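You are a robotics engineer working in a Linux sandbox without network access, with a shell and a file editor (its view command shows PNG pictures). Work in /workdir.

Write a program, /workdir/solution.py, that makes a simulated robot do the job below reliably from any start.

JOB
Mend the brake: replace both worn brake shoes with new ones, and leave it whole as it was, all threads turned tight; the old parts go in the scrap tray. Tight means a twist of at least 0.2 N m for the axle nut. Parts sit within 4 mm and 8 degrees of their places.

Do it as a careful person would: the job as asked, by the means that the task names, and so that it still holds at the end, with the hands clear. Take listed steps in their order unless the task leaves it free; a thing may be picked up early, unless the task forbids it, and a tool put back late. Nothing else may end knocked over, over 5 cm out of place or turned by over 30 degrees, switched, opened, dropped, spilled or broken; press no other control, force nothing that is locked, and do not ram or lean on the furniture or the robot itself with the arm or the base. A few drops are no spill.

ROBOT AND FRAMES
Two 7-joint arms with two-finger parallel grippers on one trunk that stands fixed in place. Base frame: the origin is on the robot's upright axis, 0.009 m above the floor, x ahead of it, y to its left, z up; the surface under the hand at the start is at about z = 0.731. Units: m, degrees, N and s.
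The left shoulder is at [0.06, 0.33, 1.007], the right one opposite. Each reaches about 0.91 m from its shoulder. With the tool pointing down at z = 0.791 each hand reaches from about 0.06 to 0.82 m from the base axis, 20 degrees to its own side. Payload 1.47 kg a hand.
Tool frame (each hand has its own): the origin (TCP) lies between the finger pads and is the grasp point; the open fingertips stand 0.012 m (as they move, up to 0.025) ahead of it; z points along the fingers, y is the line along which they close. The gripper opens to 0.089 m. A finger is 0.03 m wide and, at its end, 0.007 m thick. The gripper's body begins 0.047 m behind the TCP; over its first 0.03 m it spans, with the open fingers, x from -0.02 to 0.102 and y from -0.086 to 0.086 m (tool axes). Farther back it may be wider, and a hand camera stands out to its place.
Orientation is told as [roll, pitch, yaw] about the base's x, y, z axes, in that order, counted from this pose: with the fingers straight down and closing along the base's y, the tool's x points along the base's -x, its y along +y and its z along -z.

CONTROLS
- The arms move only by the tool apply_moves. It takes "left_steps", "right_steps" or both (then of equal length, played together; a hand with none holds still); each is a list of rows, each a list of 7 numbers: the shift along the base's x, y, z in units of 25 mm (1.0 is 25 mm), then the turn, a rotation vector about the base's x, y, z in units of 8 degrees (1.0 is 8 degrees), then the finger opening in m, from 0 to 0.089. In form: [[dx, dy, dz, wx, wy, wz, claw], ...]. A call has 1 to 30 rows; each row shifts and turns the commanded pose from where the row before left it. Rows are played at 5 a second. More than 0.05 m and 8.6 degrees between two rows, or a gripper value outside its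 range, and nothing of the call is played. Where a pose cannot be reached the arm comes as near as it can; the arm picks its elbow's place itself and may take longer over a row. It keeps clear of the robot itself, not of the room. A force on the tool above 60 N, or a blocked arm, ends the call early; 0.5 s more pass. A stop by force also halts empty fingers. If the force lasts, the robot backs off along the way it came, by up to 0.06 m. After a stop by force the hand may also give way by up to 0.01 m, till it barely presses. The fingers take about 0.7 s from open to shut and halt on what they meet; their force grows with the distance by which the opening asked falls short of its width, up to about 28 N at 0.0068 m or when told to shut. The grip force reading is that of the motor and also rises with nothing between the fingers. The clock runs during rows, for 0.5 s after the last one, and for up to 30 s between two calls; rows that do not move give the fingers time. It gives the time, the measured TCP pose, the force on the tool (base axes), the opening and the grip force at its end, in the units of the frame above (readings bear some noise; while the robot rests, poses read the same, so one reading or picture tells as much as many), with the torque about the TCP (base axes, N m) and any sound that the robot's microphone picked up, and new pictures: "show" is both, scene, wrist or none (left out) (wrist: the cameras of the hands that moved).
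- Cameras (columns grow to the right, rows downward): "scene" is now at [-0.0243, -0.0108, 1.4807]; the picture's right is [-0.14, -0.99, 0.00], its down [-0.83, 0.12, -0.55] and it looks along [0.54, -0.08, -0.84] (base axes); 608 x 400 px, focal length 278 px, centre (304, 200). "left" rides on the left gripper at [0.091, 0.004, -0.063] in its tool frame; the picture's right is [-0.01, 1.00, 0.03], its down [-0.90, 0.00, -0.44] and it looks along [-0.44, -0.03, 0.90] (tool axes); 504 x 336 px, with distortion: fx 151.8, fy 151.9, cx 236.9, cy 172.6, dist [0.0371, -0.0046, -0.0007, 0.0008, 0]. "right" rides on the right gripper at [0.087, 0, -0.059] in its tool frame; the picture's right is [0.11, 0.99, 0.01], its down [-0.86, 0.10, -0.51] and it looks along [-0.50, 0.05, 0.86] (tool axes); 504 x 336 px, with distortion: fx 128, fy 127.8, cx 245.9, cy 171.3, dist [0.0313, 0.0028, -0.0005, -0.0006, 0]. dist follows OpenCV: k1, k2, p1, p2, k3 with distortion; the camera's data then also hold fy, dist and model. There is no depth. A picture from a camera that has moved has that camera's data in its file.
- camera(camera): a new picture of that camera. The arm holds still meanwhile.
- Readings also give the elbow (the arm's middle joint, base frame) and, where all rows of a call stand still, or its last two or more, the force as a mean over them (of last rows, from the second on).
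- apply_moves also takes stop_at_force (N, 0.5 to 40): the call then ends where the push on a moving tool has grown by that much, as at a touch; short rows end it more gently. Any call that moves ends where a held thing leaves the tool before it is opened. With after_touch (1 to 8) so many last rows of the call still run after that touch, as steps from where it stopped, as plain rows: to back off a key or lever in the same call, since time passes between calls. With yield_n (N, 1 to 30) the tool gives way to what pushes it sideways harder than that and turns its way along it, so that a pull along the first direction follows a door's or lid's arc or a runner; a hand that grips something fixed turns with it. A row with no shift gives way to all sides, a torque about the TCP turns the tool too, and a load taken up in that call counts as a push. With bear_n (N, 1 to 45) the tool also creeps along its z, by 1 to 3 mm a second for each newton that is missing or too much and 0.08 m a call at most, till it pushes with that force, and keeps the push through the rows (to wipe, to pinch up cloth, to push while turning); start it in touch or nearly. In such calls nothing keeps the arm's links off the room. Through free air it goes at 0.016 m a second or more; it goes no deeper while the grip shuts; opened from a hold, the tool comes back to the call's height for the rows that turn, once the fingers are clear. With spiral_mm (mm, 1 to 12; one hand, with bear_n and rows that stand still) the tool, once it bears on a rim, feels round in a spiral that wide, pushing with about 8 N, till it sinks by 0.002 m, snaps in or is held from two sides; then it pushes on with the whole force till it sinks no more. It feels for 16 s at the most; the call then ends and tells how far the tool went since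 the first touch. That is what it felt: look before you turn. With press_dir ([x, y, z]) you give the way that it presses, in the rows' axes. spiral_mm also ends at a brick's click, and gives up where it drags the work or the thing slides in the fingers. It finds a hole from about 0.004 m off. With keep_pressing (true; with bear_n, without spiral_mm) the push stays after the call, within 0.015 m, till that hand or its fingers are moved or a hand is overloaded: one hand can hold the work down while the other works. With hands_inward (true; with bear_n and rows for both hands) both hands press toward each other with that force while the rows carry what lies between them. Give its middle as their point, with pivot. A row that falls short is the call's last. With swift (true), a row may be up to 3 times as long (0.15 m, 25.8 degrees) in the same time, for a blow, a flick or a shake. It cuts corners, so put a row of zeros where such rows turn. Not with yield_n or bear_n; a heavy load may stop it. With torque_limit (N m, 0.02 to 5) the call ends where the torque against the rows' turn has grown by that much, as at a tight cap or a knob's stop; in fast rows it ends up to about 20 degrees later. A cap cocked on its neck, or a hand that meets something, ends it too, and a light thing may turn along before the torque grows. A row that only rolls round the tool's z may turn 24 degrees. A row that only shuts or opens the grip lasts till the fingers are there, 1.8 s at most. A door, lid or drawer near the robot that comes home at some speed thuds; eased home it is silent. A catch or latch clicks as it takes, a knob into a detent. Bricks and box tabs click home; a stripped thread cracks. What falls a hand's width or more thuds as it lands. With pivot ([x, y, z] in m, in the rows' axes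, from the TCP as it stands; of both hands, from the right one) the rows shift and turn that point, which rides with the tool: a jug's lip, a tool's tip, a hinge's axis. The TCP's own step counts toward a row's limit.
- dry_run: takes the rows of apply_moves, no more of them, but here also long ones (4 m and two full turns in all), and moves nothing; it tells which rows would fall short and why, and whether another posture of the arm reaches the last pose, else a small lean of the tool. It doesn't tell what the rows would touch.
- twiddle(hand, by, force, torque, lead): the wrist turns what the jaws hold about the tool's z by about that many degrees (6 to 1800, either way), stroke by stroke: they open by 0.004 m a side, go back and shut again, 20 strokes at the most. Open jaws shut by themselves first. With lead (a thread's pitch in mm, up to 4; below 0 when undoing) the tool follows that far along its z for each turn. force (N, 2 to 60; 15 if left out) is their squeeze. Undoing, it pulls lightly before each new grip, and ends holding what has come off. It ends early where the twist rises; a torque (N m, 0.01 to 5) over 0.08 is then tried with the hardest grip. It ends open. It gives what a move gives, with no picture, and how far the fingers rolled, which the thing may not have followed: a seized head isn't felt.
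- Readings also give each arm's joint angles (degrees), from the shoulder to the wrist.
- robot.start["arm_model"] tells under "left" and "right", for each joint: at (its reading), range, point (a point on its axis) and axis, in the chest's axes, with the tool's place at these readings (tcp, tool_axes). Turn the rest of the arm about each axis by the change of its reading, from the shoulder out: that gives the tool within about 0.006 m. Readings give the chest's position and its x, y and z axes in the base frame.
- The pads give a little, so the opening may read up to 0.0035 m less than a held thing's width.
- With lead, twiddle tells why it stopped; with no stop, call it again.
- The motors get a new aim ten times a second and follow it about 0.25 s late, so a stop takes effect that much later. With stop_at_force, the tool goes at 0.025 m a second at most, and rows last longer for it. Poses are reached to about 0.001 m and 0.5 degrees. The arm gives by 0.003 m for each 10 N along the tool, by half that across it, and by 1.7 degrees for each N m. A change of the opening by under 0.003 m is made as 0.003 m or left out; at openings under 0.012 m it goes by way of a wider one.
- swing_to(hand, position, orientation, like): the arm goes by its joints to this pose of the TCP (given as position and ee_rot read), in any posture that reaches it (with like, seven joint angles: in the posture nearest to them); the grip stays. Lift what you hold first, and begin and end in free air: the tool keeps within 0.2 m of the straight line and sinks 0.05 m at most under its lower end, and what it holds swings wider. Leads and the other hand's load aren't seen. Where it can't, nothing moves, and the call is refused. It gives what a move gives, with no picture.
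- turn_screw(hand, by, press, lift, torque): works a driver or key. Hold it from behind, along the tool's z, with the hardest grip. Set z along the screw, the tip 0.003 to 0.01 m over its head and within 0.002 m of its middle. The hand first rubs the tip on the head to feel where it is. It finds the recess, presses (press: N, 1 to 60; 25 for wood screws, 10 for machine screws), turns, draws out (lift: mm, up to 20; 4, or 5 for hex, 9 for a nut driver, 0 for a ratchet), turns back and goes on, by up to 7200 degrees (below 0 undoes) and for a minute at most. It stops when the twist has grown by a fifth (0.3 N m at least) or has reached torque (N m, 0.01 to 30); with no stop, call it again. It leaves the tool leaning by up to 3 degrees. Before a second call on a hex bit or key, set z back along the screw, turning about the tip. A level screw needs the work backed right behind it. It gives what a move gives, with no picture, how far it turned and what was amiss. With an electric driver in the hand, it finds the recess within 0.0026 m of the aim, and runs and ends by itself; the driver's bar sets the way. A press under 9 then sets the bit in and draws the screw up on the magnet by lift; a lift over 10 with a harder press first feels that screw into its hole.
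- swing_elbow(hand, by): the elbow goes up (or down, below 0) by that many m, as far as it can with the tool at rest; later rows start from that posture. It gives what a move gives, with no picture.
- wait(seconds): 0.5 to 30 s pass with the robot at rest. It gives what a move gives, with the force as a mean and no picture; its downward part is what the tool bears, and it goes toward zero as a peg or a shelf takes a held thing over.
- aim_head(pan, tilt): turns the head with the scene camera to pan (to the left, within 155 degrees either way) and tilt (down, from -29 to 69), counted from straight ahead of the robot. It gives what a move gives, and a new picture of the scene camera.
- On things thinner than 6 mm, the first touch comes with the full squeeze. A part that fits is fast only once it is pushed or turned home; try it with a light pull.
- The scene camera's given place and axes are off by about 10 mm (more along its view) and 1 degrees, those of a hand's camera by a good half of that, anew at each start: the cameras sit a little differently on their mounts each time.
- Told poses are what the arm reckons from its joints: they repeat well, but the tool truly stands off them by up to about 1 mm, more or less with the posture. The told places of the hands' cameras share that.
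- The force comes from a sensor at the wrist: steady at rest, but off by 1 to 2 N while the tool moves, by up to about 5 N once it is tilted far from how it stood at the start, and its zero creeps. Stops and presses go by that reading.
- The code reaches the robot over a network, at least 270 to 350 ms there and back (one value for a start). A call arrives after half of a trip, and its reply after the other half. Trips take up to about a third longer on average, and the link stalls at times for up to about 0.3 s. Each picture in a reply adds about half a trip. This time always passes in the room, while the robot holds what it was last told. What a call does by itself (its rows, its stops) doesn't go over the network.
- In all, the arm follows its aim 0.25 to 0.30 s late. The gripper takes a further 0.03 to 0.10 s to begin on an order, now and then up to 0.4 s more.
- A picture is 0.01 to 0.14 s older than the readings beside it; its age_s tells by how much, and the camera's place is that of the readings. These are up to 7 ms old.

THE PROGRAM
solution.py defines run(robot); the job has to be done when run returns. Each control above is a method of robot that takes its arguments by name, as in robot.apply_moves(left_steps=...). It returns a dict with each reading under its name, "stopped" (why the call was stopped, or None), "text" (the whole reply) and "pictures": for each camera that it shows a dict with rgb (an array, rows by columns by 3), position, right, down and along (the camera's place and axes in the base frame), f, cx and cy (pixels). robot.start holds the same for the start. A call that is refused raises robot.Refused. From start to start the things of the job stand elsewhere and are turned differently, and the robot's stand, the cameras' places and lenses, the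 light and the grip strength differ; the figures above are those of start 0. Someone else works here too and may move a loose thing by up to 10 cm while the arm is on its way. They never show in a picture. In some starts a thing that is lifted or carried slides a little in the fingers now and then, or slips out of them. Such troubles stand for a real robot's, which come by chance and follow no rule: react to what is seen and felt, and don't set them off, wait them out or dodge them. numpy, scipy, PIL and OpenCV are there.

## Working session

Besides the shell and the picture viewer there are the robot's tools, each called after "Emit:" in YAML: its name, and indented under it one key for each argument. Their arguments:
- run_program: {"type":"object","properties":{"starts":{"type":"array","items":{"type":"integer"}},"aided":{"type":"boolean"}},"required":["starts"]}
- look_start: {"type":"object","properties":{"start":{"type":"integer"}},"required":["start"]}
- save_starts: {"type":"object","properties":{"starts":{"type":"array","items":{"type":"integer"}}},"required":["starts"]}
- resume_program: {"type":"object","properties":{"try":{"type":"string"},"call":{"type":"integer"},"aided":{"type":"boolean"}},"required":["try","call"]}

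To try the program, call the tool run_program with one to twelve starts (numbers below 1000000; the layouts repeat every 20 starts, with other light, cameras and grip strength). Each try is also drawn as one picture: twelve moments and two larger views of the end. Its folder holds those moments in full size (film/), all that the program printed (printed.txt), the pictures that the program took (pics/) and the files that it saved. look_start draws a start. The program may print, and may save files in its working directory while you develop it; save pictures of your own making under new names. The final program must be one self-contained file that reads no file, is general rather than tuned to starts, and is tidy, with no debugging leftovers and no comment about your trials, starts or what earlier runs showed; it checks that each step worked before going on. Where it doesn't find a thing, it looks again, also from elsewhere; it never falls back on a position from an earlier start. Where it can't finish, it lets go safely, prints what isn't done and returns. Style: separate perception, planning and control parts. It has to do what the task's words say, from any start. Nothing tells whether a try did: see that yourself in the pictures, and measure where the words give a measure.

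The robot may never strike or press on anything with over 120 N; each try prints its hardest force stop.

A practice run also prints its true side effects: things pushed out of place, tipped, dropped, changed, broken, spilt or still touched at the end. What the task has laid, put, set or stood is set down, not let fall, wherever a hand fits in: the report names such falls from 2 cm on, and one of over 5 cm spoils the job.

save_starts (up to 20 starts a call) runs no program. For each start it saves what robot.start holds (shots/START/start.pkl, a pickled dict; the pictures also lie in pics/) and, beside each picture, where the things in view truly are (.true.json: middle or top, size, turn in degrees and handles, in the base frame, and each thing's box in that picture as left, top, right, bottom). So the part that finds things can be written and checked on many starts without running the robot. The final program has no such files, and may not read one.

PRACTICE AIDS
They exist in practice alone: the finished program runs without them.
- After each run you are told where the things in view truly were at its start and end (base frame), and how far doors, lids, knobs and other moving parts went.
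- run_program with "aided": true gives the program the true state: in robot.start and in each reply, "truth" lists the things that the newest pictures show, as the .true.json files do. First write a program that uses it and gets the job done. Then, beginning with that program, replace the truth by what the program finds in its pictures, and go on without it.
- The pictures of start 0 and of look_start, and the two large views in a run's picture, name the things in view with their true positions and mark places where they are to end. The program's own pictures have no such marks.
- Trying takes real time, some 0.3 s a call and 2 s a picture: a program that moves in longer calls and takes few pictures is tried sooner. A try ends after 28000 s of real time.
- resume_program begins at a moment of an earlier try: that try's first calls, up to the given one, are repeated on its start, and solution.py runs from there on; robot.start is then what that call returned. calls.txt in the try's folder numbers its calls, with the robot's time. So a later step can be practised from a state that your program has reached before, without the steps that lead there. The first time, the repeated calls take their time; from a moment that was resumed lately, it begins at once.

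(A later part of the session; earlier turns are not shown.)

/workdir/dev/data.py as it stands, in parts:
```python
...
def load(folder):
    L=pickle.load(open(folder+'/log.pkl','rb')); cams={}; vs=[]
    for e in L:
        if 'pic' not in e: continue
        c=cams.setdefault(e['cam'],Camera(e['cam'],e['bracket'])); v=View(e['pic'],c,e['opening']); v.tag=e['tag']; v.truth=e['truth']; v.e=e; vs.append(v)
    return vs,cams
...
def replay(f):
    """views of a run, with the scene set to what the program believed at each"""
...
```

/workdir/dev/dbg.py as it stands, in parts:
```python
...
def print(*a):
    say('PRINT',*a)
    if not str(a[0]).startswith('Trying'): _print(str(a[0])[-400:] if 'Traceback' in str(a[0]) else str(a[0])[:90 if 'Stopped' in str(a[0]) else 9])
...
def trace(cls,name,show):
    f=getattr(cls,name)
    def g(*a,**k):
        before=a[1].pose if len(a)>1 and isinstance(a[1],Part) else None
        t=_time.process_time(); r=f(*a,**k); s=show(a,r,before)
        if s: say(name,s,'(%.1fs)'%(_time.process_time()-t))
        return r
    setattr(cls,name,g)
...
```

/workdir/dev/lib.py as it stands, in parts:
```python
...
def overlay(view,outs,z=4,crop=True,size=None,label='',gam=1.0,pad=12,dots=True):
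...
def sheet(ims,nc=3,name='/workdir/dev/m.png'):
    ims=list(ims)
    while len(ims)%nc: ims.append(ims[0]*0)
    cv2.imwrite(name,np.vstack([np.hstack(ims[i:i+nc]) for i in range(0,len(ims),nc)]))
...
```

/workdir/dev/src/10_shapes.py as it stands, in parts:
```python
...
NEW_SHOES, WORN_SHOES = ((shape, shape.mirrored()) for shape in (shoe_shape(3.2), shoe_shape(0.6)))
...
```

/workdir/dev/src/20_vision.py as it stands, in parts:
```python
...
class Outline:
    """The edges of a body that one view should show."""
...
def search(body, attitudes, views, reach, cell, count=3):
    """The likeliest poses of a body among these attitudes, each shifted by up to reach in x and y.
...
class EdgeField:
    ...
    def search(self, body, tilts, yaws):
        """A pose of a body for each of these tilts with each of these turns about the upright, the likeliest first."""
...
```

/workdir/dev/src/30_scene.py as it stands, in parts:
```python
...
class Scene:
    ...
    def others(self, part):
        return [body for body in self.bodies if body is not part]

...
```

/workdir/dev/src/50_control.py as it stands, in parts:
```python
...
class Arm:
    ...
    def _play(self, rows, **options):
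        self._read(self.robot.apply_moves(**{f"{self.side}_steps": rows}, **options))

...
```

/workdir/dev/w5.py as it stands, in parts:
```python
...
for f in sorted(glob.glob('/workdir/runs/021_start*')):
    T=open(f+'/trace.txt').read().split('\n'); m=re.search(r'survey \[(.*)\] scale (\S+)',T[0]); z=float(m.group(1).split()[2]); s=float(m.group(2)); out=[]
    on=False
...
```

```bash
cd /workdir/dev && cat >> data.py <<'E'

def searches(f):
    """(scene, part, five views, located pose) for each locate in a run"""
    lines=[(int(l[1:].split()[0]),re.search(r'locate (.*?) (True|False)',l).group(1)) for l in open(f+'/trace.txt') if ' locate ' in l]
    hist=[]; want=dict(lines); allv=pickle.load(open(f+'/log.pkl','rb'))
    for S,v in replay(f):
        hist.append(v)
        if v.e['n'] in want:
            p=[p for p in S.parts if p.name==want[v.e['n']]][0]
            nxt=[e for e in allv if e.get('n',0)>v.e['n']]
            got=replace(p,pose=nxt[0]['parts'][p.name]) if nxt else p
            if nxt and p.shape in WORN_SHOES: got.shape=WORN_SHOES[nxt[0]['sides'][p.name]<0]
            yield S,p,hist[-5:],got
E
cat > v8.py <<'E'
from data import *
ims=[]
for s,ns in((21,(193,206)),(32,(191,)),(31,(115,))):
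    for S,p,vs,got in searches(f'/workdir/runs/028_start{s}'):
        if vs[-1].e['n'] in ns:
            ims+=[overlay(v,[Outline(v,got,S.others(p))],size=300,label=f"{s} {v.e['n']}",pad=25) for v in vs]
sheet(ims,5)
E
python v8.py; awk '$1>=92 && $1<=100' ../runs/028_start31/moves.txt | sed 's/|.*joints allow.*\]//; s/apply_moves//' | cut -c1-200; grep "washer\|survey" ../runs/028_start31/trace.txt | head -4 | cut -c1-200
```

```text
93 feel/move/_play  l rows 4 aim [ 512.7 -137.4  900. ] pos [ 512.6 -137.4  900. ] rot [0.3, -0.1, 78.3] J [ 45  40   2  71  -1  69 -55] F [-0.5, 0.2, 0.2] w 0.0408 
95 pick_up/move/_play  l rows 1 aim [ 512.3 -137.3  899.5] pos [ 512.5 -137.4  900. ] rot [0.2, -0.1, 78.3] J [ 45  40   2  71  -1  69 -55] F [-0.8, 0.0, -0.1] w 0.0408 
96 feel/move/_play  l rows 10 aim [ 512.3 -137.3  871.5] pos [ 512.4 -137.   871.4] rot [0.3, -0.1, 78.3] J [ 45  41   2  74  -1  65 -55] F [-0.5, -0.1, -0.1] w 0.0408 
97 take/grip/_play  l rows 2 aim [ 512.3 -137.3  871.5] pos [ 512.3 -137.   871.8] rot [0.3, -0.1, 78.3] J [ 45  41   2  74  -1  65 -55] F [-0.4, 0.3, 0.1] w 0.0312 
98 feel/move/_play  l rows 8 aim [ 512.3 -137.3  907. ] pos [ 512.  -137.5  897.7] rot [0.2, -0.1, 78.3] J [ 45  40   2  72  -1  69 -55] F [-0.7, 0.0, -0.2] w 0.0  stopped in row 7 (left hand): the he
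99 release/grip/_play  l rows 2 aim [ 512.  -137.5  897.7] pos [ 512.1 -137.5  897.7] rot [0.2, -0.1, 78.3] J [ 45  40   2  72  -1  69 -55] F [-0.5, -0.1, -0.4] w 0.04 
100 release/move/_play  l rows 4 aim [ 512.1 -137.6  927.7] pos [ 512.2 -137.3  927.8] rot [0.2, -0.1, 78.3] J [ 44  39   2  68  -1  73 -55] F [-0.4, -0.1, -0.4] w 0.04 
[56 163s] survey [ 512.7 -137.2  749.2] scale 0.995 trims [-0.5 -0.2] 13 (48.8s)
[87 407s] parking == washer left cost 0.3  [389.   52.3 775.1] (1.0s)
[92 415s] confirm washer True ag [0.37] moved [ 0.1 -0.2 -0. ] [ 0. -0.  0.] err [ 0.7 -0.4  0.5] yaw -102/-102.0 tilt 0/0 (0.1s)
[94 418s] confirm washer True ag [0.34] moved [-0.4  0.1 -0. ] [ 0. -0.  0.] err [ 0.3 -0.3  0.5] yaw -102/-102.0 tilt 0/0 (0.1s)
```

View /workdir/dev/m.png

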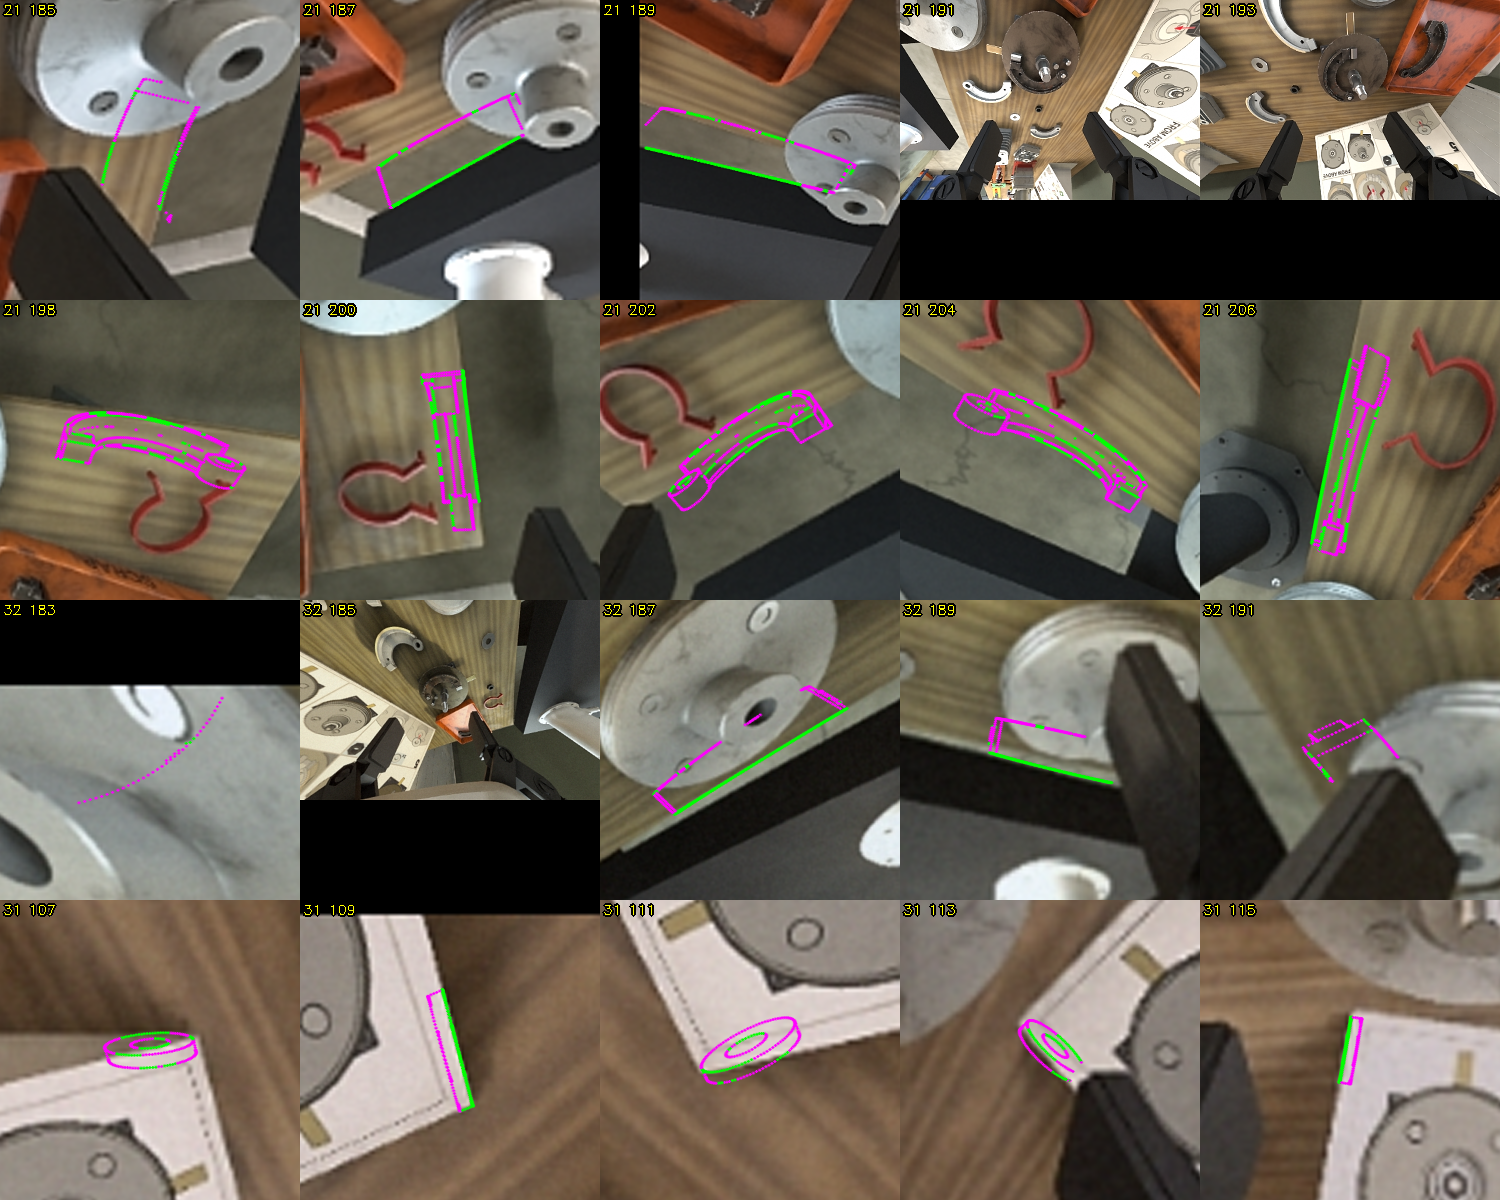

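```bash
cd /workdir/dev && cat > v8.py <<'E'
from data import *
ims=[]
for s in (24,25):
    vs,c=load(f'/workdir/runs/028_start{s}'); print([(v.camera.name[0],v.tag[-5:]) for v in vs])
    far=[v for v in vs if 'look_down' in v.tag]
    ims+=[v.image[:,:,::-1].astype('u1') for v in (far[0],far[2],far[3])]
sheet(ims,3)
E
python v8.py
```

```text
[('s', 'brake'), ('l', '_down'), ('l', '_down'), ('l', 'round'), ('l', 'round'), ('l', 'round'), ('l', 'round'), ('r', '_down'), ('r', '_down'), ('r', 'round'), ('r', 'round'), ('r', 'round'), ('r', 'round'), ('l', '_down'), ('r', '_down'), ('l', '_down'), ('r', '_down'), ('l', '_down'), ('l', '_down')]
[('s', 'brake'), ('r', '_down'), ('r', '_down'), ('r', 'round'), ('r', 'round'), ('r', 'round'), ('r', 'round'), ('l', '_down'), ('l', '_down'), ('l', 'round'), ('l', 'round'), ('l', 'round'), ('l', 'round'), ('l', 'roach'), ('l', '_down'), ('l', '_down'), ('l', '_down'), ('l', '_down')]
```

View /workdir/dev/m.png

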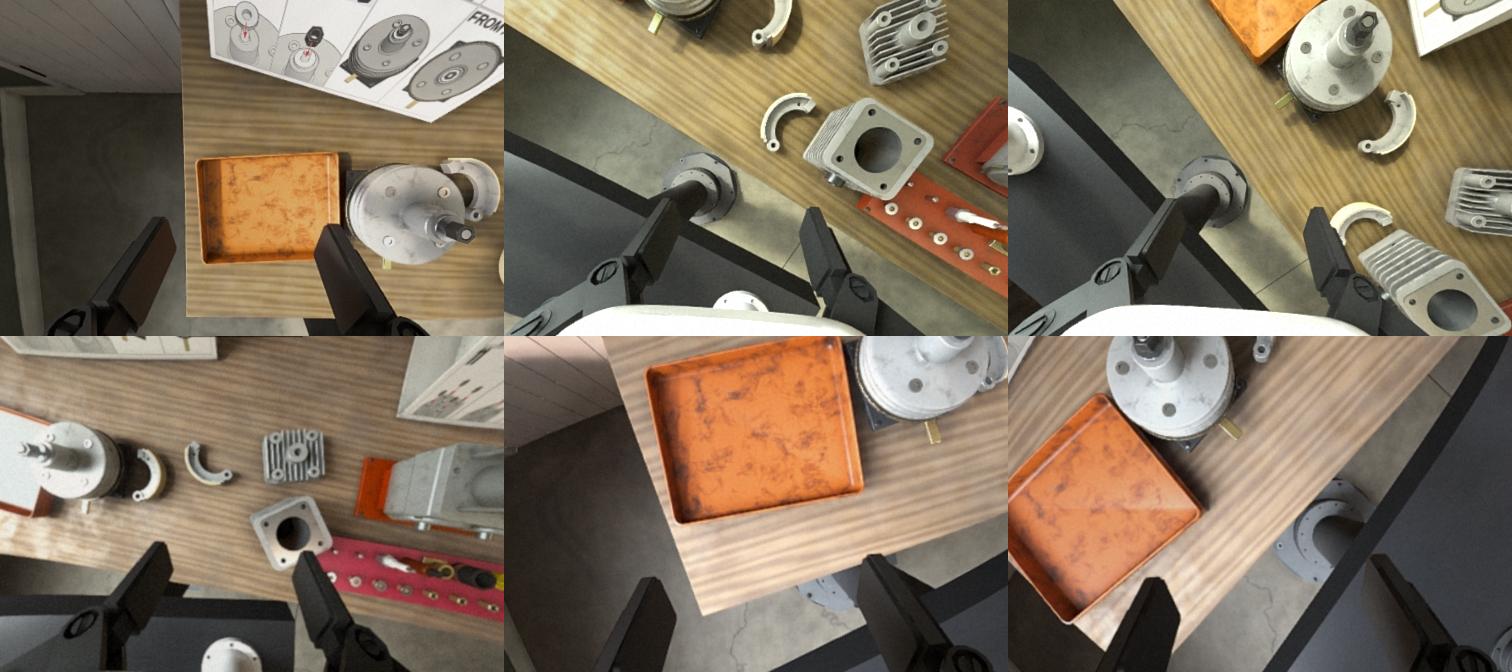

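```bash
cd /workdir && wc -l dev/src/*.py && cat dev/src/00_head.py dev/src/10_shapes.py dev/src/20_vision.py
```

```text
   85 dev/src/00_head.py
  228 dev/src/10_shapes.py
  401 dev/src/20_vision.py
  384 dev/src/30_scene.py
  349 dev/src/40_planning.py
  123 dev/src/50_control.py
  354 dev/src/60_job.py
 1924 total
"""Replace both shoes of a drum brake.

The brake is opened (nut, washer, drum, spring), the worn shoes are laid in the scrap tray, the new
ones are fitted, and the brake is closed again in the reverse order and its nut is turned tight.

Parts of this file: frames, shapes, perception, planning, control, and the job itself.
Lengths are in metres and angles in degrees; only the drawings of the shapes are in millimetres.
"""
import itertools
from contextlib import suppress
from dataclasses import dataclass, field, replace
from functools import cached_property

import cv2
import numpy as np
from numpy.linalg import inv, norm
from scipy.ndimage import maximum_filter
from scipy.spatial import cKDTree
from scipy.spatial.transform import Rotation

MM = 0.001
UP = np.array([0.0, 0.0, 1.0])


class Trouble(Exception):
    """A step of the job cannot be done."""


class Setback(Exception):
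    """A part has slipped, was missed or is not where it was; the step can be tried again."""


# ======================================================================================
# Frames (4 x 4 matrices)
# ======================================================================================

def shift(x=0.0, y=0.0, z=0.0):
    frame = np.eye(4)
    frame[:3, 3] = x, y, z
    return frame


def turn(x=0.0, y=0.0, z=0.0):
    frame = np.eye(4)
    frame[:3, :3] = cv2.Rodrigues(np.radians(np.array([x, y, z], float)))[0]
    return frame


def nudge(step):
    """A small motion: three shifts in millimetres and a rotation vector in degrees."""
    return shift(*np.asarray(step[:3]) * MM) @ turn(*step[3:6])


def transform(frame, points):
    if frame.ndim > 2:
        return points @ np.swapaxes(frame[:, :3, :3], 1, 2) + frame[:, None, :3, 3]
    return np.asarray(points) @ frame[:3, :3].T + frame[:3, 3]


def bearing(vector):
    return np.degrees(np.arctan2(vector[..., 1], vector[..., 0]))


def about(point, motion):
    return shift(*point) @ motion @ shift(*-np.asarray(point))


def at_height(pose, z):
    pose = pose.copy()
    pose[..., 2, 3] = z
    return pose


def rotation_between(start, end):
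    """The rotation vector, in base axes, that takes one frame's axes to the other's."""
    return Rotation.from_matrix(end[:3, :3] @ start[:3, :3].T).as_rotvec(degrees=True)


def distance(one, other):
    return float(norm(one[:3, 3] - other[:3, 3]))


DOWN = turn(x=180)  # the tool pointing down, its camera on the +x side


# ======================================================================================
# Shapes: every part is drawn as a set of upright prisms
# ======================================================================================

def arc(radius, start=0, end=360, centre=(0, 0)):
    angles = np.radians(np.linspace(start, end, int(abs(end - start) / 6) + 1))
    points = np.c_[np.cos(angles), np.sin(angles)] * radius + centre
    return points[:-1] if abs(end - start) == 360 else points


def disc(radius, x=0, y=0):
    return arc(radius, centre=(x, y))


def band(inner, outer, start, end):
    return np.r_[arc(outer, start, end), arc(inner, end, start)]


def box(x0, x1, y0, y1):
    return np.array([(x0, y0), (x1, y0), (x1, y1), (x0, y1)], float)


def bar(start, end, width):
    start, end = np.array(start, float), np.array(end, float)
    side = np.array([start[1] - end[1], end[0] - start[0]]) * width / 2 / norm(end - start)
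    return np.array([start - side, end - side, end + side, start + side])


def thinned(points, spacing):
    return points[np.unique(np.rint(points / spacing), axis=0, return_index=True)[1]]


@dataclass
class Prism:
    outline: np.ndarray
    foot: float
    top: float
    hole: np.ndarray = None
    marked: bool = False  # it shows by its colour even where it lies flush with its neighbours
    drawn: bool = True    # False: it only hides what is behind it

    @property
    def loops(self):
        return [self.outline] if self.hole is None else [self.outline, self.hole[::-1]]

    def raised(self, by):
        return replace(self, foot=self.foot + by, top=self.top + by)

    def mirrored(self):
        hole = None if self.hole is None else self.hole[::-1] * (-1, 1)
        return replace(self, outline=self.outline[::-1] * (-1, 1), hole=hole)


class Shape:
    """A solid that can tell which points it fills and which edges it shows to an eye."""

    CELL = 0.25
    SKIN = 0.45

    def __init__(self, prisms, spacing=1.5):
        self.prisms, self.spacing = prisms, spacing
        corners = np.vstack([p.outline for p in prisms])
        self.low = np.r_[corners.min(0), min(p.foot for p in prisms)] - 1
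        self.high = np.r_[corners.max(0), max(p.top for p in prisms)] + 1
        self.cells = ((self.high - self.low) / self.CELL).astype(int) + 1
        self.cover = np.zeros(self.cells[:2], np.uint32)
        self.span = np.zeros(self.cells[2], np.uint32)
        heights = self.low[2] + np.arange(self.cells[2]) * self.CELL
        for bit, prism in enumerate(prisms):
            mask = np.zeros(self.cells[:2], np.uint8)
            loops = [np.rint((loop - self.low[:2])[:, ::-1] / self.CELL).astype(np.int32) for loop in prism.loops]
            self.cover[cv2.fillPoly(mask, loops, 1) > 0] |= np.uint32(1 << bit)
            self.span[(heights >= prism.foot) & (heights <= prism.top)] |= np.uint32(1 << bit)
        self.walls = [(prism, loop) for prism in prisms if prism.drawn for loop in prism.loops]
        self.rims = np.concatenate([self._rim(prism, loop, up) for prism, loop in self.walls for up in (-1, 1)])
        self.middle = (self.low + self.high) / 2 * MM
        self.radius = float(norm(corners * MM - self.middle[:2], axis=1).max())

    def mirrored(self):
        return Shape([prism.mirrored() for prism in self.prisms], self.spacing)

    def fills(self, points):
        """Which of these points (mm) lie inside."""
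        cell = np.clip(((points - self.low) / self.CELL + 0.5).astype(np.int32), 0, self.cells - 1)
        return (self.cover[cell[..., 0], cell[..., 1]] & self.span[cell[..., 2]]) > 0

    @cached_property
    def faces(self):
        """Close-set points (mm) on the feet and the tops of its prisms."""
        return np.concatenate([
            np.insert(self.low[:2] + np.argwhere(self.cover[::6, ::6] >> bit & 1) * 6 * self.CELL, 2, z, 1)
            for bit, prism in enumerate(self.prisms) for z in (prism.foot, prism.top)])

    @cached_property
    def points(self):
        """A few points (mm) on its rims and its foot."""
        return np.r_[thinned(self.rims[:, 0], (8, 8, 4)), thinned(self.faces[self.faces[:, 2] == 0], 16)]

    def _rim(self, prism, loop, up):
        """Rows of (point, tangent, way out) along the upper or lower edge of a wall."""
        sides = np.roll(loop, -1, 0) - loop
        lengths = norm(sides, axis=1)
        starts = np.r_[0, np.cumsum(lengths)]
        count = max(8, round(starts[-1] / self.spacing))
        run = (np.arange(count) + 0.5) * starts[-1] / count
        side = np.searchsorted(starts, run) - 1
        along = np.c_[(sides / lengths[:, None])[side], np.zeros(count)]
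        points = np.c_[loop[side], np.full(count, prism.top if up > 0 else prism.foot)]
        points += along * (run - starts[side])[:, None]
        out = np.cross(along, UP)
        beside, beyond, across = (self.fills(points + self.SKIN * (a * out + b * up * UP))
                                  for a, b in ((1, -1), (-1, 1), (1, 1)))
        way_out = np.where(~across[:, None], out + up * UP, np.where(beside[:, None], -1, 1) * (out - up * UP))
        ridge = ~across & ((~beside & ~beyond) | prism.marked)
        crease = across & (beside != beyond)
        return np.stack([points, along, way_out], 1)[ridge | crease]

    def edges(self, eye):
        """All rims, with the upright corners and outlines that an eye at this place (mm) would see."""
        rows = [self.rims]
        for prism, loop in self.walls:
            along = np.roll(loop, -1, 0) - loop
            out = along[:, ::-1] * (1, -1) / norm(along, axis=1, keepdims=True)
            before = np.roll(out, 1, 0)
            facing = (out * (eye[:2] - loop)).sum(1) > 0
            heights = np.arange(prism.foot + 1, prism.top - 0.9, self.spacing)
            for i in np.flatnonzero((facing != np.roll(facing, 1)) | ((out * before).sum(1) < 0.8)):
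                way_out = (*(out[i] + before[i]) / 2, 0)
                rows.append(np.reshape([((*loop[i], z), UP, way_out) for z in heights], (-1, 3, 3)))
        return np.concatenate(rows)


# The brake's frame: origin on the bench under the axle, y toward the pivot pins. Each loose part has
# its origin on the axle too, at the level of its own foot.
PIN = (12.9, 45.6)
PEG = (27.8, -36.8)
SHOE_LEVEL, SPRING_LEVEL, DRUM_LEVEL, WASHER_LEVEL, NUT_LEVEL, AXLE_TOP = 34.0, 41.5, 34.9, 97.4, 102.4, 117.5

STAND = Shape([
    Prism(box(-61, 61, -61, 61), 0, 8),
    Prism(disc(30), 8, 28, drawn=False),
    Prism(disc(75.2), 30, SHOE_LEVEL),
    Prism(box(-6.4, 6.4, -103, -45), 22.5, 26),
    Prism(box(-4, 4, -55, -37), SHOE_LEVEL, 54),
    Prism(disc(4, *PIN), SHOE_LEVEL, 56),
    Prism(disc(4, *PIN), SHOE_LEVEL, 56).mirrored(),
    Prism(disc(4.7, 0, 28), SHOE_LEVEL, 48),
    Prism(disc(12), SHOE_LEVEL, 59),
    Prism(disc(8), 59, 96),
    Prism(disc(5.0), 96, AXLE_TOP)], spacing=2)

DRUM = Shape([
    Prism(disc(69.4), 0, 28.3),
    *(Prism(disc(72.3), z, z + 0.6) for z in (2, 11, 20)),
    Prism(disc(21.7), 28.3, 61, hole=disc(9)),
    Prism(disc(20.3), 61, 62.5, hole=disc(9)),
    *(Prism(disc(7.7, 35.2 * x, 35.2 * y), 27, 29, marked=True) for x in (-1, 1) for y in (-1, 1))], spacing=2.5)

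WASHER = Shape([Prism(disc(15.4), 0, 5, hole=disc(6.7))], spacing=1)

NUT = Shape([Prism(arc(10.7, 30, 390)[::10], 0, 11, hole=disc(5.5))], spacing=1)

CLOSED_BRAKE = Shape([
    *STAND.prisms[:4], STAND.prisms[-1],
    *(prism.raised(DRUM_LEVEL) for prism in DRUM.prisms),
    *(prism.raised(WASHER_LEVEL) for prism in WASHER.prisms),
    Prism(disc(10.5), NUT_LEVEL, AXLE_TOP - 1.5, drawn=False)], spacing=2.5)

SPRING_LEG = [Prism(bar((15.7, -22), PEG, 3), 7.5, 16), Prism(disc(1.8, *PEG), 0, 16)]
SPRING = Shape([Prism(band(26.3, 29.4, -55, 235), 7.5, 16), *SPRING_LEG, *(p.mirrored() for p in SPRING_LEG)])


def shoe_shape(lining):
    return Shape([
        Prism(band(54.6, 58.3, -73, 62), 0, 24),
        Prism(band(58.3, 58.3 + lining, -64, 54), 0, 24, marked=True),
        Prism(band(37, 55, -72, 66), 9.5, 15, hole=disc(2.7, *PEG)),
        Prism(disc(10.7, *PIN), 6, 18.3, hole=disc(4.6, *PIN)),
        Prism(box(4.7, 17.9, -55, -37), 6, 18.3)])


NEW_SHOES, WORN_SHOES = ((shape, shape.mirrored()) for shape in (shoe_shape(3.2), shoe_shape(0.6)))

TRAY_FLOOR = 4.0
TRAY = Shape([
    Prism(box(-110, 110, -91, 91), 0, 28, hole=box(-107, 107, -88, 88)),
    Prism(box(-109, 109, -90, 90), 0, TRAY_FLOOR, drawn=False)], spacing=4)

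# A finger: origin in the middle of its tip's inner edge, y toward its back, z out of the tip.
FINGER = Shape([
    Prism(box(-15, 15, 0, 7.2), -39.3, -2.1),
    Prism(box(-15, 15, 7, 13), -30, -11, drawn=False),
    Prism(box(-18, 18, 3, 30), -45, -30, drawn=False),
    Prism(box(-18, 18, 0, 50), -75, -45, drawn=False)], spacing=1)

PALM = Shape([Prism(box(-21, 21, -55, 55), -60, -47)])


def finger_reach(opening):
    """How far the fingertips stand ahead of the TCP."""
    return float(np.interp(opening, (0, 0.008, 0.018, 0.03, 0.04, 0.05, 0.07, 0.089),
                           (0.025, 0.0257, 0.0258, 0.0256, 0.0247, 0.0234, 0.0192, 0.0125)))


@dataclass(eq=False)
class Body:
    """A shape at a place."""
    shape: Shape
    pose: np.ndarray
    scale: float = 1.0  # one factor, or one for each axis

    @property
    def placing(self):
        """Takes the shape's drawing (mm) to the base frame."""
        return self.pose @ np.diag([*np.ones(3) * self.scale * MM, 1])

    @property
    def middle(self):
        return transform(self.pose, self.shape.middle * self.scale)

    @property
    def points(self):
        return transform(self.placing, self.shape.points)

    def fills(self, points):
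        return self.shape.fills(transform(inv(self.placing), points))


# ======================================================================================
# Perception: pictures, and shapes matched to their edges
# ======================================================================================

class Camera:
    """One of the robot's cameras, with the correction of its told place once that is known."""

    def __init__(self, name, bracket=None):
        self.name = name
        self.bracket = bracket  # its told place in the tool's frame; None for the head
        self.correction = np.eye(4)


def told_frame(picture):
    frame = shift(*picture["position"])
    frame[:3, :3] = Rotation.from_matrix(np.c_[picture["right"], picture["down"], picture["along"]]).as_matrix()
    return frame


def sample(image, pixels, border=cv2.BORDER_REPLICATE):
    """The image's values at an array of (column, row) pairs."""
    grid = np.asarray(pixels, np.float32)
    return cv2.remap(image, grid, None, cv2.INTER_LINEAR, borderMode=border)


def blurred(image, sigma):
    return cv2.GaussianBlur(np.ascontiguousarray(image, np.float32), (0, 0), sigma)


def without_specks(mask, size):
    return cv2.morphologyEx(mask.astype(np.uint8), cv2.MORPH_OPEN, np.ones((size, size))) > 0


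def edge_tensor(image):
    """The squared colour gradient, and its direction as a complex number of twice the angle."""
    gradient = (cv2.Scharr(image, cv2.CV_32F, 1, 0) + 1j * cv2.Scharr(image, cv2.CV_32F, 0, 1)) / 32
    return (abs(gradient) ** 2).sum(2), (gradient ** 2).sum(2)


class View:
    """A picture with the place and the lens of its camera."""

    ANGLE_WEIGHT = 1.6  # pixels that count as much as half a radian between two edges

    def __init__(self, picture, camera, opening=None):
        self.camera, self.opening = camera, opening
        self.image = picture["rgb"].astype(np.float32)
        self.told = told_frame(picture)
        self.focal = np.array([picture["f"], picture.get("fy", picture["f"])])
        self.centre = np.array([picture["cx"], picture["cy"]])
        self.lens = picture.get("dist", np.zeros(5))

    @property
    def pose(self):
        return self.told @ self.camera.correction

    @cached_property
    def tool(self):
        return self.told @ inv(self.camera.bracket)

    @cached_property
    def fingers(self):
        if self.opening is None:
            return []
        tip = shift(0, self.opening / 2, finger_reach(self.opening))
        return [Body(FINGER, self.tool @ turn(z=side) @ tip) for side in (0, 180)]

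    def project(self, points):
        local = transform(inv(self.pose), points)
        depth = np.maximum(local[..., 2], 1e-6)
< truncated lines 393-426 >
...NT) > 0.99

    @cached_property
    def edgels(self):
        """The picture's edge points: places, strengths from 0 to 1, and a tree to look them up."""
        smooth = blurred(self.image, 0.6)
        power, direction = edge_tensor(smooth)
        slope = np.sqrt((power + abs(direction)) / 2).astype(np.float32)
        angle = np.angle(direction) / 2
        normal = np.stack([np.cos(angle), np.sin(angle)], -1)
        grid = np.stack(np.meshgrid(np.arange(slope.shape[1]), np.arange(slope.shape[0])), -1)
        behind, ahead = sample(slope, grid - normal), sample(slope, grid + normal)
        contrast = slope / (smooth.mean(2) + 60)
        peak = (slope > behind) & (slope >= ahead) & (contrast > 0.02)
        offset = (behind - ahead)[peak] / (behind + ahead - 2 * slope)[peak] / 2
        places = grid[peak] + normal[peak] * offset[:, None]
        strength = 1 - np.exp(-contrast[peak] / 0.06)
        return places, strength, cKDTree(np.c_[self._key(places, normal[peak]), 2.5 * (1 - strength)])

    def _key(self, pixels, normals):
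        x, y = normals.T
        return np.c_[pixels, self.ANGLE_WEIGHT * (x * x - y * y), self.ANGLE_WEIGHT * 2 * x * y]

    def nearest_edges(self, pixels, normals, tolerance):
        """For each expected edge point the likeliest one in the picture, and the belief in it."""
        places, strength, tree = self.edgels
        keys = self._key(pixels, normals)
        index = tree.query(np.c_[keys, np.zeros(len(keys))])[1]
        miss = tree.data[index, :4] - keys
        across = (miss[:, :2] * normals).sum(1)
        otherwise = (miss ** 2).sum(1) - across ** 2
        belief = strength[index] / (1 + (across / tolerance) ** 2 + otherwise / (2 + tolerance ** 2)) ** 2
        return places[index], belief


RAY_STEPS = np.r_[np.arange(0, 8, 0.6), np.arange(8, 60, 2.0), np.arange(60, 260, 4.0)] * MM


def hidden(points, eye, bodies):
    """Which points one of these bodies hides from the eye."""
    rays = (eye - points) / norm(eye - points, axis=1, keepdims=True)
    result = np.zeros(len(points), bool)
    for body in bodies:
        size = norm((body.shape.high - body.shape.low) * body.scale) / 2 * MM
        near = ~result & (norm(np.cross(body.middle - points, rays), axis=1) < size)
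        into = inv(body.placing)
        starts, ways = transform(into, points[near]), rays[near] @ into[:3, :3].T
        result[near] = body.shape.fills(starts[:, None] + ways[:, None] * RAY_STEPS[:, None]).any(1)
    return result


class Outline:
    """The edges of a body that one view should show."""

    def __init__(self, view, body, others=()):
        self.view, self.body = view, body
        eye = view.pose[:3, 3]
        edges = body.shape.edges(transform(inv(body.placing), eye))
        edges = edges[view.shows(view.project(transform(body.placing, edges[:, 0])))]
        outside = transform(body.placing, edges[:, 0] + Shape.SKIN * edges[:, 2])
        covered = hidden(outside, eye, dict.fromkeys([body, *others]))
        if body.shape is not FINGER and len(edges):
            covered |= sample(view.finger_mask, view.project(outside)[None])[0] > 0
        self.points, self.tangents, self.ways_out = edges[~covered].transpose(1, 0, 2)

    def pixels(self):
        return self.view.project(transform(self.body.placing, self.points))

    def match(self, tolerance):
        pixels = self.pixels()
        along = self.view.project(transform(self.body.placing, self.points + 0.1 * self.tangents)) - pixels
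        length = norm(along, axis=1) + 1e-9
        self.normals = along[:, ::-1] * (1, -1) / length[:, None]
        self.extent = np.minimum(length * 10 * self.body.shape.spacing, 2)
        self.targets, self.belief = self.view.nearest_edges(pixels, self.normals, tolerance)

    def errors(self):
        return ((self.pixels() - self.targets) * self.normals).sum(1) * np.sqrt(self.belief * self.extent)


def agreement(outlines):
    """The share of these outlines that the pictures bear out."""
    for outline in outlines:
        outline.match(1.2)
    return sum(o.belief @ o.extent for o in outlines) / (sum(o.extent.sum() for o in outlines) + 5)


def adjust(outlines_of, arrange, spread, tolerances=(4, 2, 1)):
    """Find the numbers for which arrange(numbers) lays the outlines on the pictures' edges.

    spread tells how far from zero each number is expected to be.
    """
    spread = np.asarray(spread, float)
    numbers = np.zeros(len(spread))
    arrange(numbers)
    for tolerance in tolerances:
        outlines = outlines_of()
        for _ in range(8):
            for outline in outlines:
                outline.match(tolerance)
            errors = np.concatenate([o.errors() for o in outlines])
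            slopes = []
            for probe in np.eye(len(spread)) * 0.01:
                arrange((numbers + probe) * spread)
                slopes.append((np.concatenate([o.errors() for o in outlines]) - errors) / 0.01)
            slopes = np.array(slopes)
            doubt = (1 + tolerance / 2) ** 2
            step = np.linalg.solve(slopes @ slopes.T + doubt * np.eye(len(spread)), -slopes @ errors - doubt * numbers)
            numbers += step
            arrange(numbers * spread)
            if abs(step @ slopes).max(initial=0) < 0.03 * tolerance:
                break
    return numbers * spread


def search(body, attitudes, views, reach, cell, count=3):
    """The likeliest poses of a body among these attitudes, each shifted by up to reach in x and y.

    The pictures are flattened onto the levels of the body's edges, where a shift of the body is a
    plain shift of its outline. All attitudes stand at about the same place.
    """
    trials = [replace(body, pose=pose) for pose in attitudes]
    centre = np.mean([trial.middle[:2] for trial in trials], 0)
    steps = int(reach / cell)
    half = steps + int((body.shape.radius * np.max(body.scale) + 0.015
                        + max(norm(trial.middle[:2] - centre) for trial in trials)) / cell)
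    ground = centre + np.stack(np.meshgrid(*[np.arange(-half, half + 1)] * 2), -1) * cell
    size = 2 * steps + 1
    layers = {}

    def layer(view, level):
        if (view, level) not in layers:
            pixels = view.project(np.insert(ground, 2, level * cell, 2))
            seen, flat = view.sees(pixels), blurred(sample(view.image, pixels), 0.6)
            power, direction = edge_tensor(flat)
            lines = seen * direction / (power + (0.05 * (flat.mean(2) + 60)) ** 2)
            layers[view, level] = [blurred(part, 0.7) for part in (lines.real, lines.imag, seen)]
        return layers[view, level]

    best, which = np.full((size, size), -1, np.float32), np.zeros((size, size), int)
    for number, trial in enumerate(trials):
        score, weight = np.zeros((2, size, size), np.float32)
        for view in views:
            rims = body.shape.rims[::max(1, round(1.5 * cell / MM / body.shape.spacing))]
            outside = transform(trial.placing, rims[:, 0] + Shape.SKIN * rims[:, 2])
            overhead = np.r_[centre, view.pose[2, 3]]
            rims = rims[~hidden(outside, view.pose[:3, 3] if reach < 0.06 else overhead, [trial])]
            points, tangents = transform(trial.placing, rims[:, 0]), rims[:, 1] @ trial.pose[:3, :3].T
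            corners = np.rint(np.c_[points[:, :2] - centre, points[:, 2]] / cell).astype(int)
            for (i, j, level), (x, y, _) in zip((corners + (half - steps, half - steps, 0)).tolist(), tangents.tolist()):
                cosine, sine, seen = (part[j:j + size, i:i + size] for part in layer(view, level))
                score += (y * y - x * x) * cosine - 2 * x * y * sine
                weight += seen + 0.2
        score /= weight + 1
        which[score > best] = number
        best = np.maximum(best, score)
    poses = []
    for _ in range(count):
        j, i = np.unravel_index(best.argmax(), best.shape)
        poses.append(shift((i - steps) * cell, (j - steps) * cell) @ attitudes[which[j, i]])
        cv2.circle(best, (int(i), int(j)), 5, -1, -1)
    return poses


def directions(spacing, first=0, last=180):
    """Tilts from the upright, between two bounds, and their bearings: evenly spread, so many degrees apart."""
    return [(lean, heading) for lean in np.arange(first, last + 1, spacing)
            for heading in np.linspace(0, 360, int(360 / spacing * np.sin(np.radians(lean))) + 1, endpoint=False)]


def squared(vectors):
    """The products of each vector's components with one another."""
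    return (vectors[..., :, None] * vectors[..., None, :]).reshape(-1, 9)


class EdgeField:
    """Tells for each cell of a block of space how well several views bear out an edge of an unknown thing there."""

    WAYS = np.array([(turn(z=heading) @ turn(y=lean))[:3, 2] for lean, heading in directions(18, last=90)], np.float32)

    def __init__(self, views, known, low, high, cell):
        self.low, self.cell = low, cell
        grid = np.stack(np.meshgrid(*map(np.arange, low, high, [cell] * 3), indexing="ij"), -1)
        self.size, points = np.array(grid.shape[:3]), grid.reshape(len(grid), -1, 3)
        tensor, count = 0, 1.0
        for view in views:
            pixels = view.project(points)
            axes = np.stack([view.project(points + MM * axis) - pixels for axis in np.eye(3)], -2) @ (1, 1j)
            axes = (axes / norm(axes, axis=-1, keepdims=True)).astype(np.complex64)
            lines = sample(self._strange_lines(view, known), pixels, cv2.BORDER_CONSTANT).view(np.complex64)
            tensor -= (lines.conj().reshape(-1, 1) * squared(axes)).real
            count += view.sees(pixels)
        self.tensor = tensor / np.float32(count).reshape(-1, 1)

    @staticmethod
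    def _strange_lines(view, known):
        """A picture's edges as pairs (cosine, sine) of twice their angle, less those of the known bodies."""
        smooth = blurred(view.image, 0.6)
        power, direction = edge_tensor(smooth)
        strange = 1 - view.finger_mask
        for body in known:
            for pixel in np.rint(Outline(view, body, known).pixels()).astype(int).tolist():
                cv2.circle(strange, pixel, 1, 0, -1)
        lines = strange * direction / (power + (0.05 * (smooth.mean(2) + 60)) ** 2)
        lines = np.dstack([lines.real, lines.imag])
        return blurred(lines, 0.8) - 0.7 * blurred(lines, 5)

    @cached_property
    def marks(self):
        """The cells along the clearest edges, and the edges' directions there."""
        cells = np.argpartition(norm(self.tensor, axis=1), -40000)[-40000:]
        support = self.tensor[cells] @ squared(self.WAYS).T
        strength = np.zeros(self.size)
        strength.flat[cells] = support.max(1)
        crest = strength * (strength > 0.8 * maximum_filter(strength, 3))
        clearest = np.argsort(crest.flat[cells])[-2000:]
        return cells[clearest], self.WAYS[support[clearest].argmax(1)]

    def _place(self, body, edges):
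        """The best shift of a body that stands about the origin: its score, and the shifted pose."""
        marks, ways = self.marks
        steps = np.rint(transform(body.placing, edges[:, 0]) / self.cell).astype(int)
        offsets, tangents = steps @ (self.size[1] * self.size[2], self.size[2], 1), edges[:, 1] @ body.pose[:3, :3].T
        edge, mark = np.nonzero(abs(np.float32(tangents[::2]) @ ways.T) > 0.92)
        cells, votes = np.unique((marks[mark] - offsets[::2][edge]) % len(self.tensor), return_counts=True)
        votes *= cells % self.size[2] + steps[:, 2].min() >= 0
        cells = np.r_[0, cells[np.argsort(votes)[-25:]]]
        support = self.tensor[(cells[:, None] + offsets) % len(self.tensor)]
        scores = support.reshape(len(cells), -1) @ squared(tangents).ravel() / len(edges)
        middle = self.low + self.cell * np.array(np.unravel_index(cells[scores.argmax()], self.size))
        return scores.max(), shift(*middle) @ body.pose

    def search(self, body, tilts, yaws):
        """A pose of a body for each of these tilts with each of these turns about the upright, the likeliest first."""
        found = []
        for tilt in tilts:
            trial = Body(body.shape, tilt @ shift(*-body.shape.middle * body.scale), body.scale)
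            edges = body.shape.edges(transform(inv(trial.placing), UP))
            edges = edges[~hidden(transform(trial.placing, edges[:, 0] + Shape.SKIN * edges[:, 2]), UP, [trial])]
            edges = edges[::len(edges) // 90 + 1]
            found += [self._place(replace(trial, pose=turn(z=yaw) @ trial.pose), edges) for yaw in yaws]
        return [pose for _, pose in sorted(found, key=lambda entry: -entry[0])]


def spun(body, pose, yaws):
    """A pose turned by each of these angles about the upright through the body's middle."""
    middle = replace(body, pose=pose).middle
    return [about(middle, turn(z=yaw)) @ pose for yaw in yaws]


def refine(body, views, others, spread, tolerances=(4, 2, 1)):
    """Move a body onto its edges in the views, about its middle. Returns the agreement.

    spread: the expected shifts (mm) along its axes and turns about them.
    """
    middle = shift(*body.shape.middle * body.scale)
    start = body.pose @ middle

    def arrange(numbers):
        body.pose = start @ nudge(numbers) @ inv(middle)

    def outlines():
        return [Outline(view, body, others) for view in views]

    adjust(outlines, arrange, spread, tolerances)
    return agreement(outlines())


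def best_fit(body, poses, views, others, spread, tolerances=(2, 1)):
    """The best that comes of refining a body from each of these poses: its agreement and its pose."""
    trials = [replace(body, pose=pose) for pose in poses]
    others = [other for other in others if other is not body]
    scores = [refine(trial, views, others, spread, tolerances) for trial in trials]
    return max(scores), trials[np.argmax(scores)].pose


def finger_outlines(views):
    return [Outline(view, finger, view.fingers) for view in views for finger in view.fingers]


def align_with_fingers(camera, views):
    """Correct a hand camera's place so that the dark fingers lie where its pictures show them."""
    camera.correction = np.eye(4)
    offsets = np.array(list(itertools.product(range(-12, 13), range(-12, 13), range(-18, 19, 3)))) * MM
    score = np.zeros(len(offsets))
    for outline in finger_outlines(views):
        view, light = outline.view, np.log(outline.view.image.mean(2) + 15)
        outside, inside = (transform(outline.body.placing, (outline.points + side * outline.ways_out)[::4])
                           - (offsets @ view.told[:3, :3].T)[:, None] for side in (1, -1))
        score += np.clip(sample(light, view.project(outside)) - sample(light, view.project(inside)), -1, 1).sum(1)
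    coarse = shift(*offsets[score.argmax()])

    def arrange(numbers):
        camera.correction = coarse @ nudge(numbers)

    adjust(lambda: finger_outlines(views), arrange, [2, 2, 4, 0.5, 0.5, 0.7], (2, 1))
```

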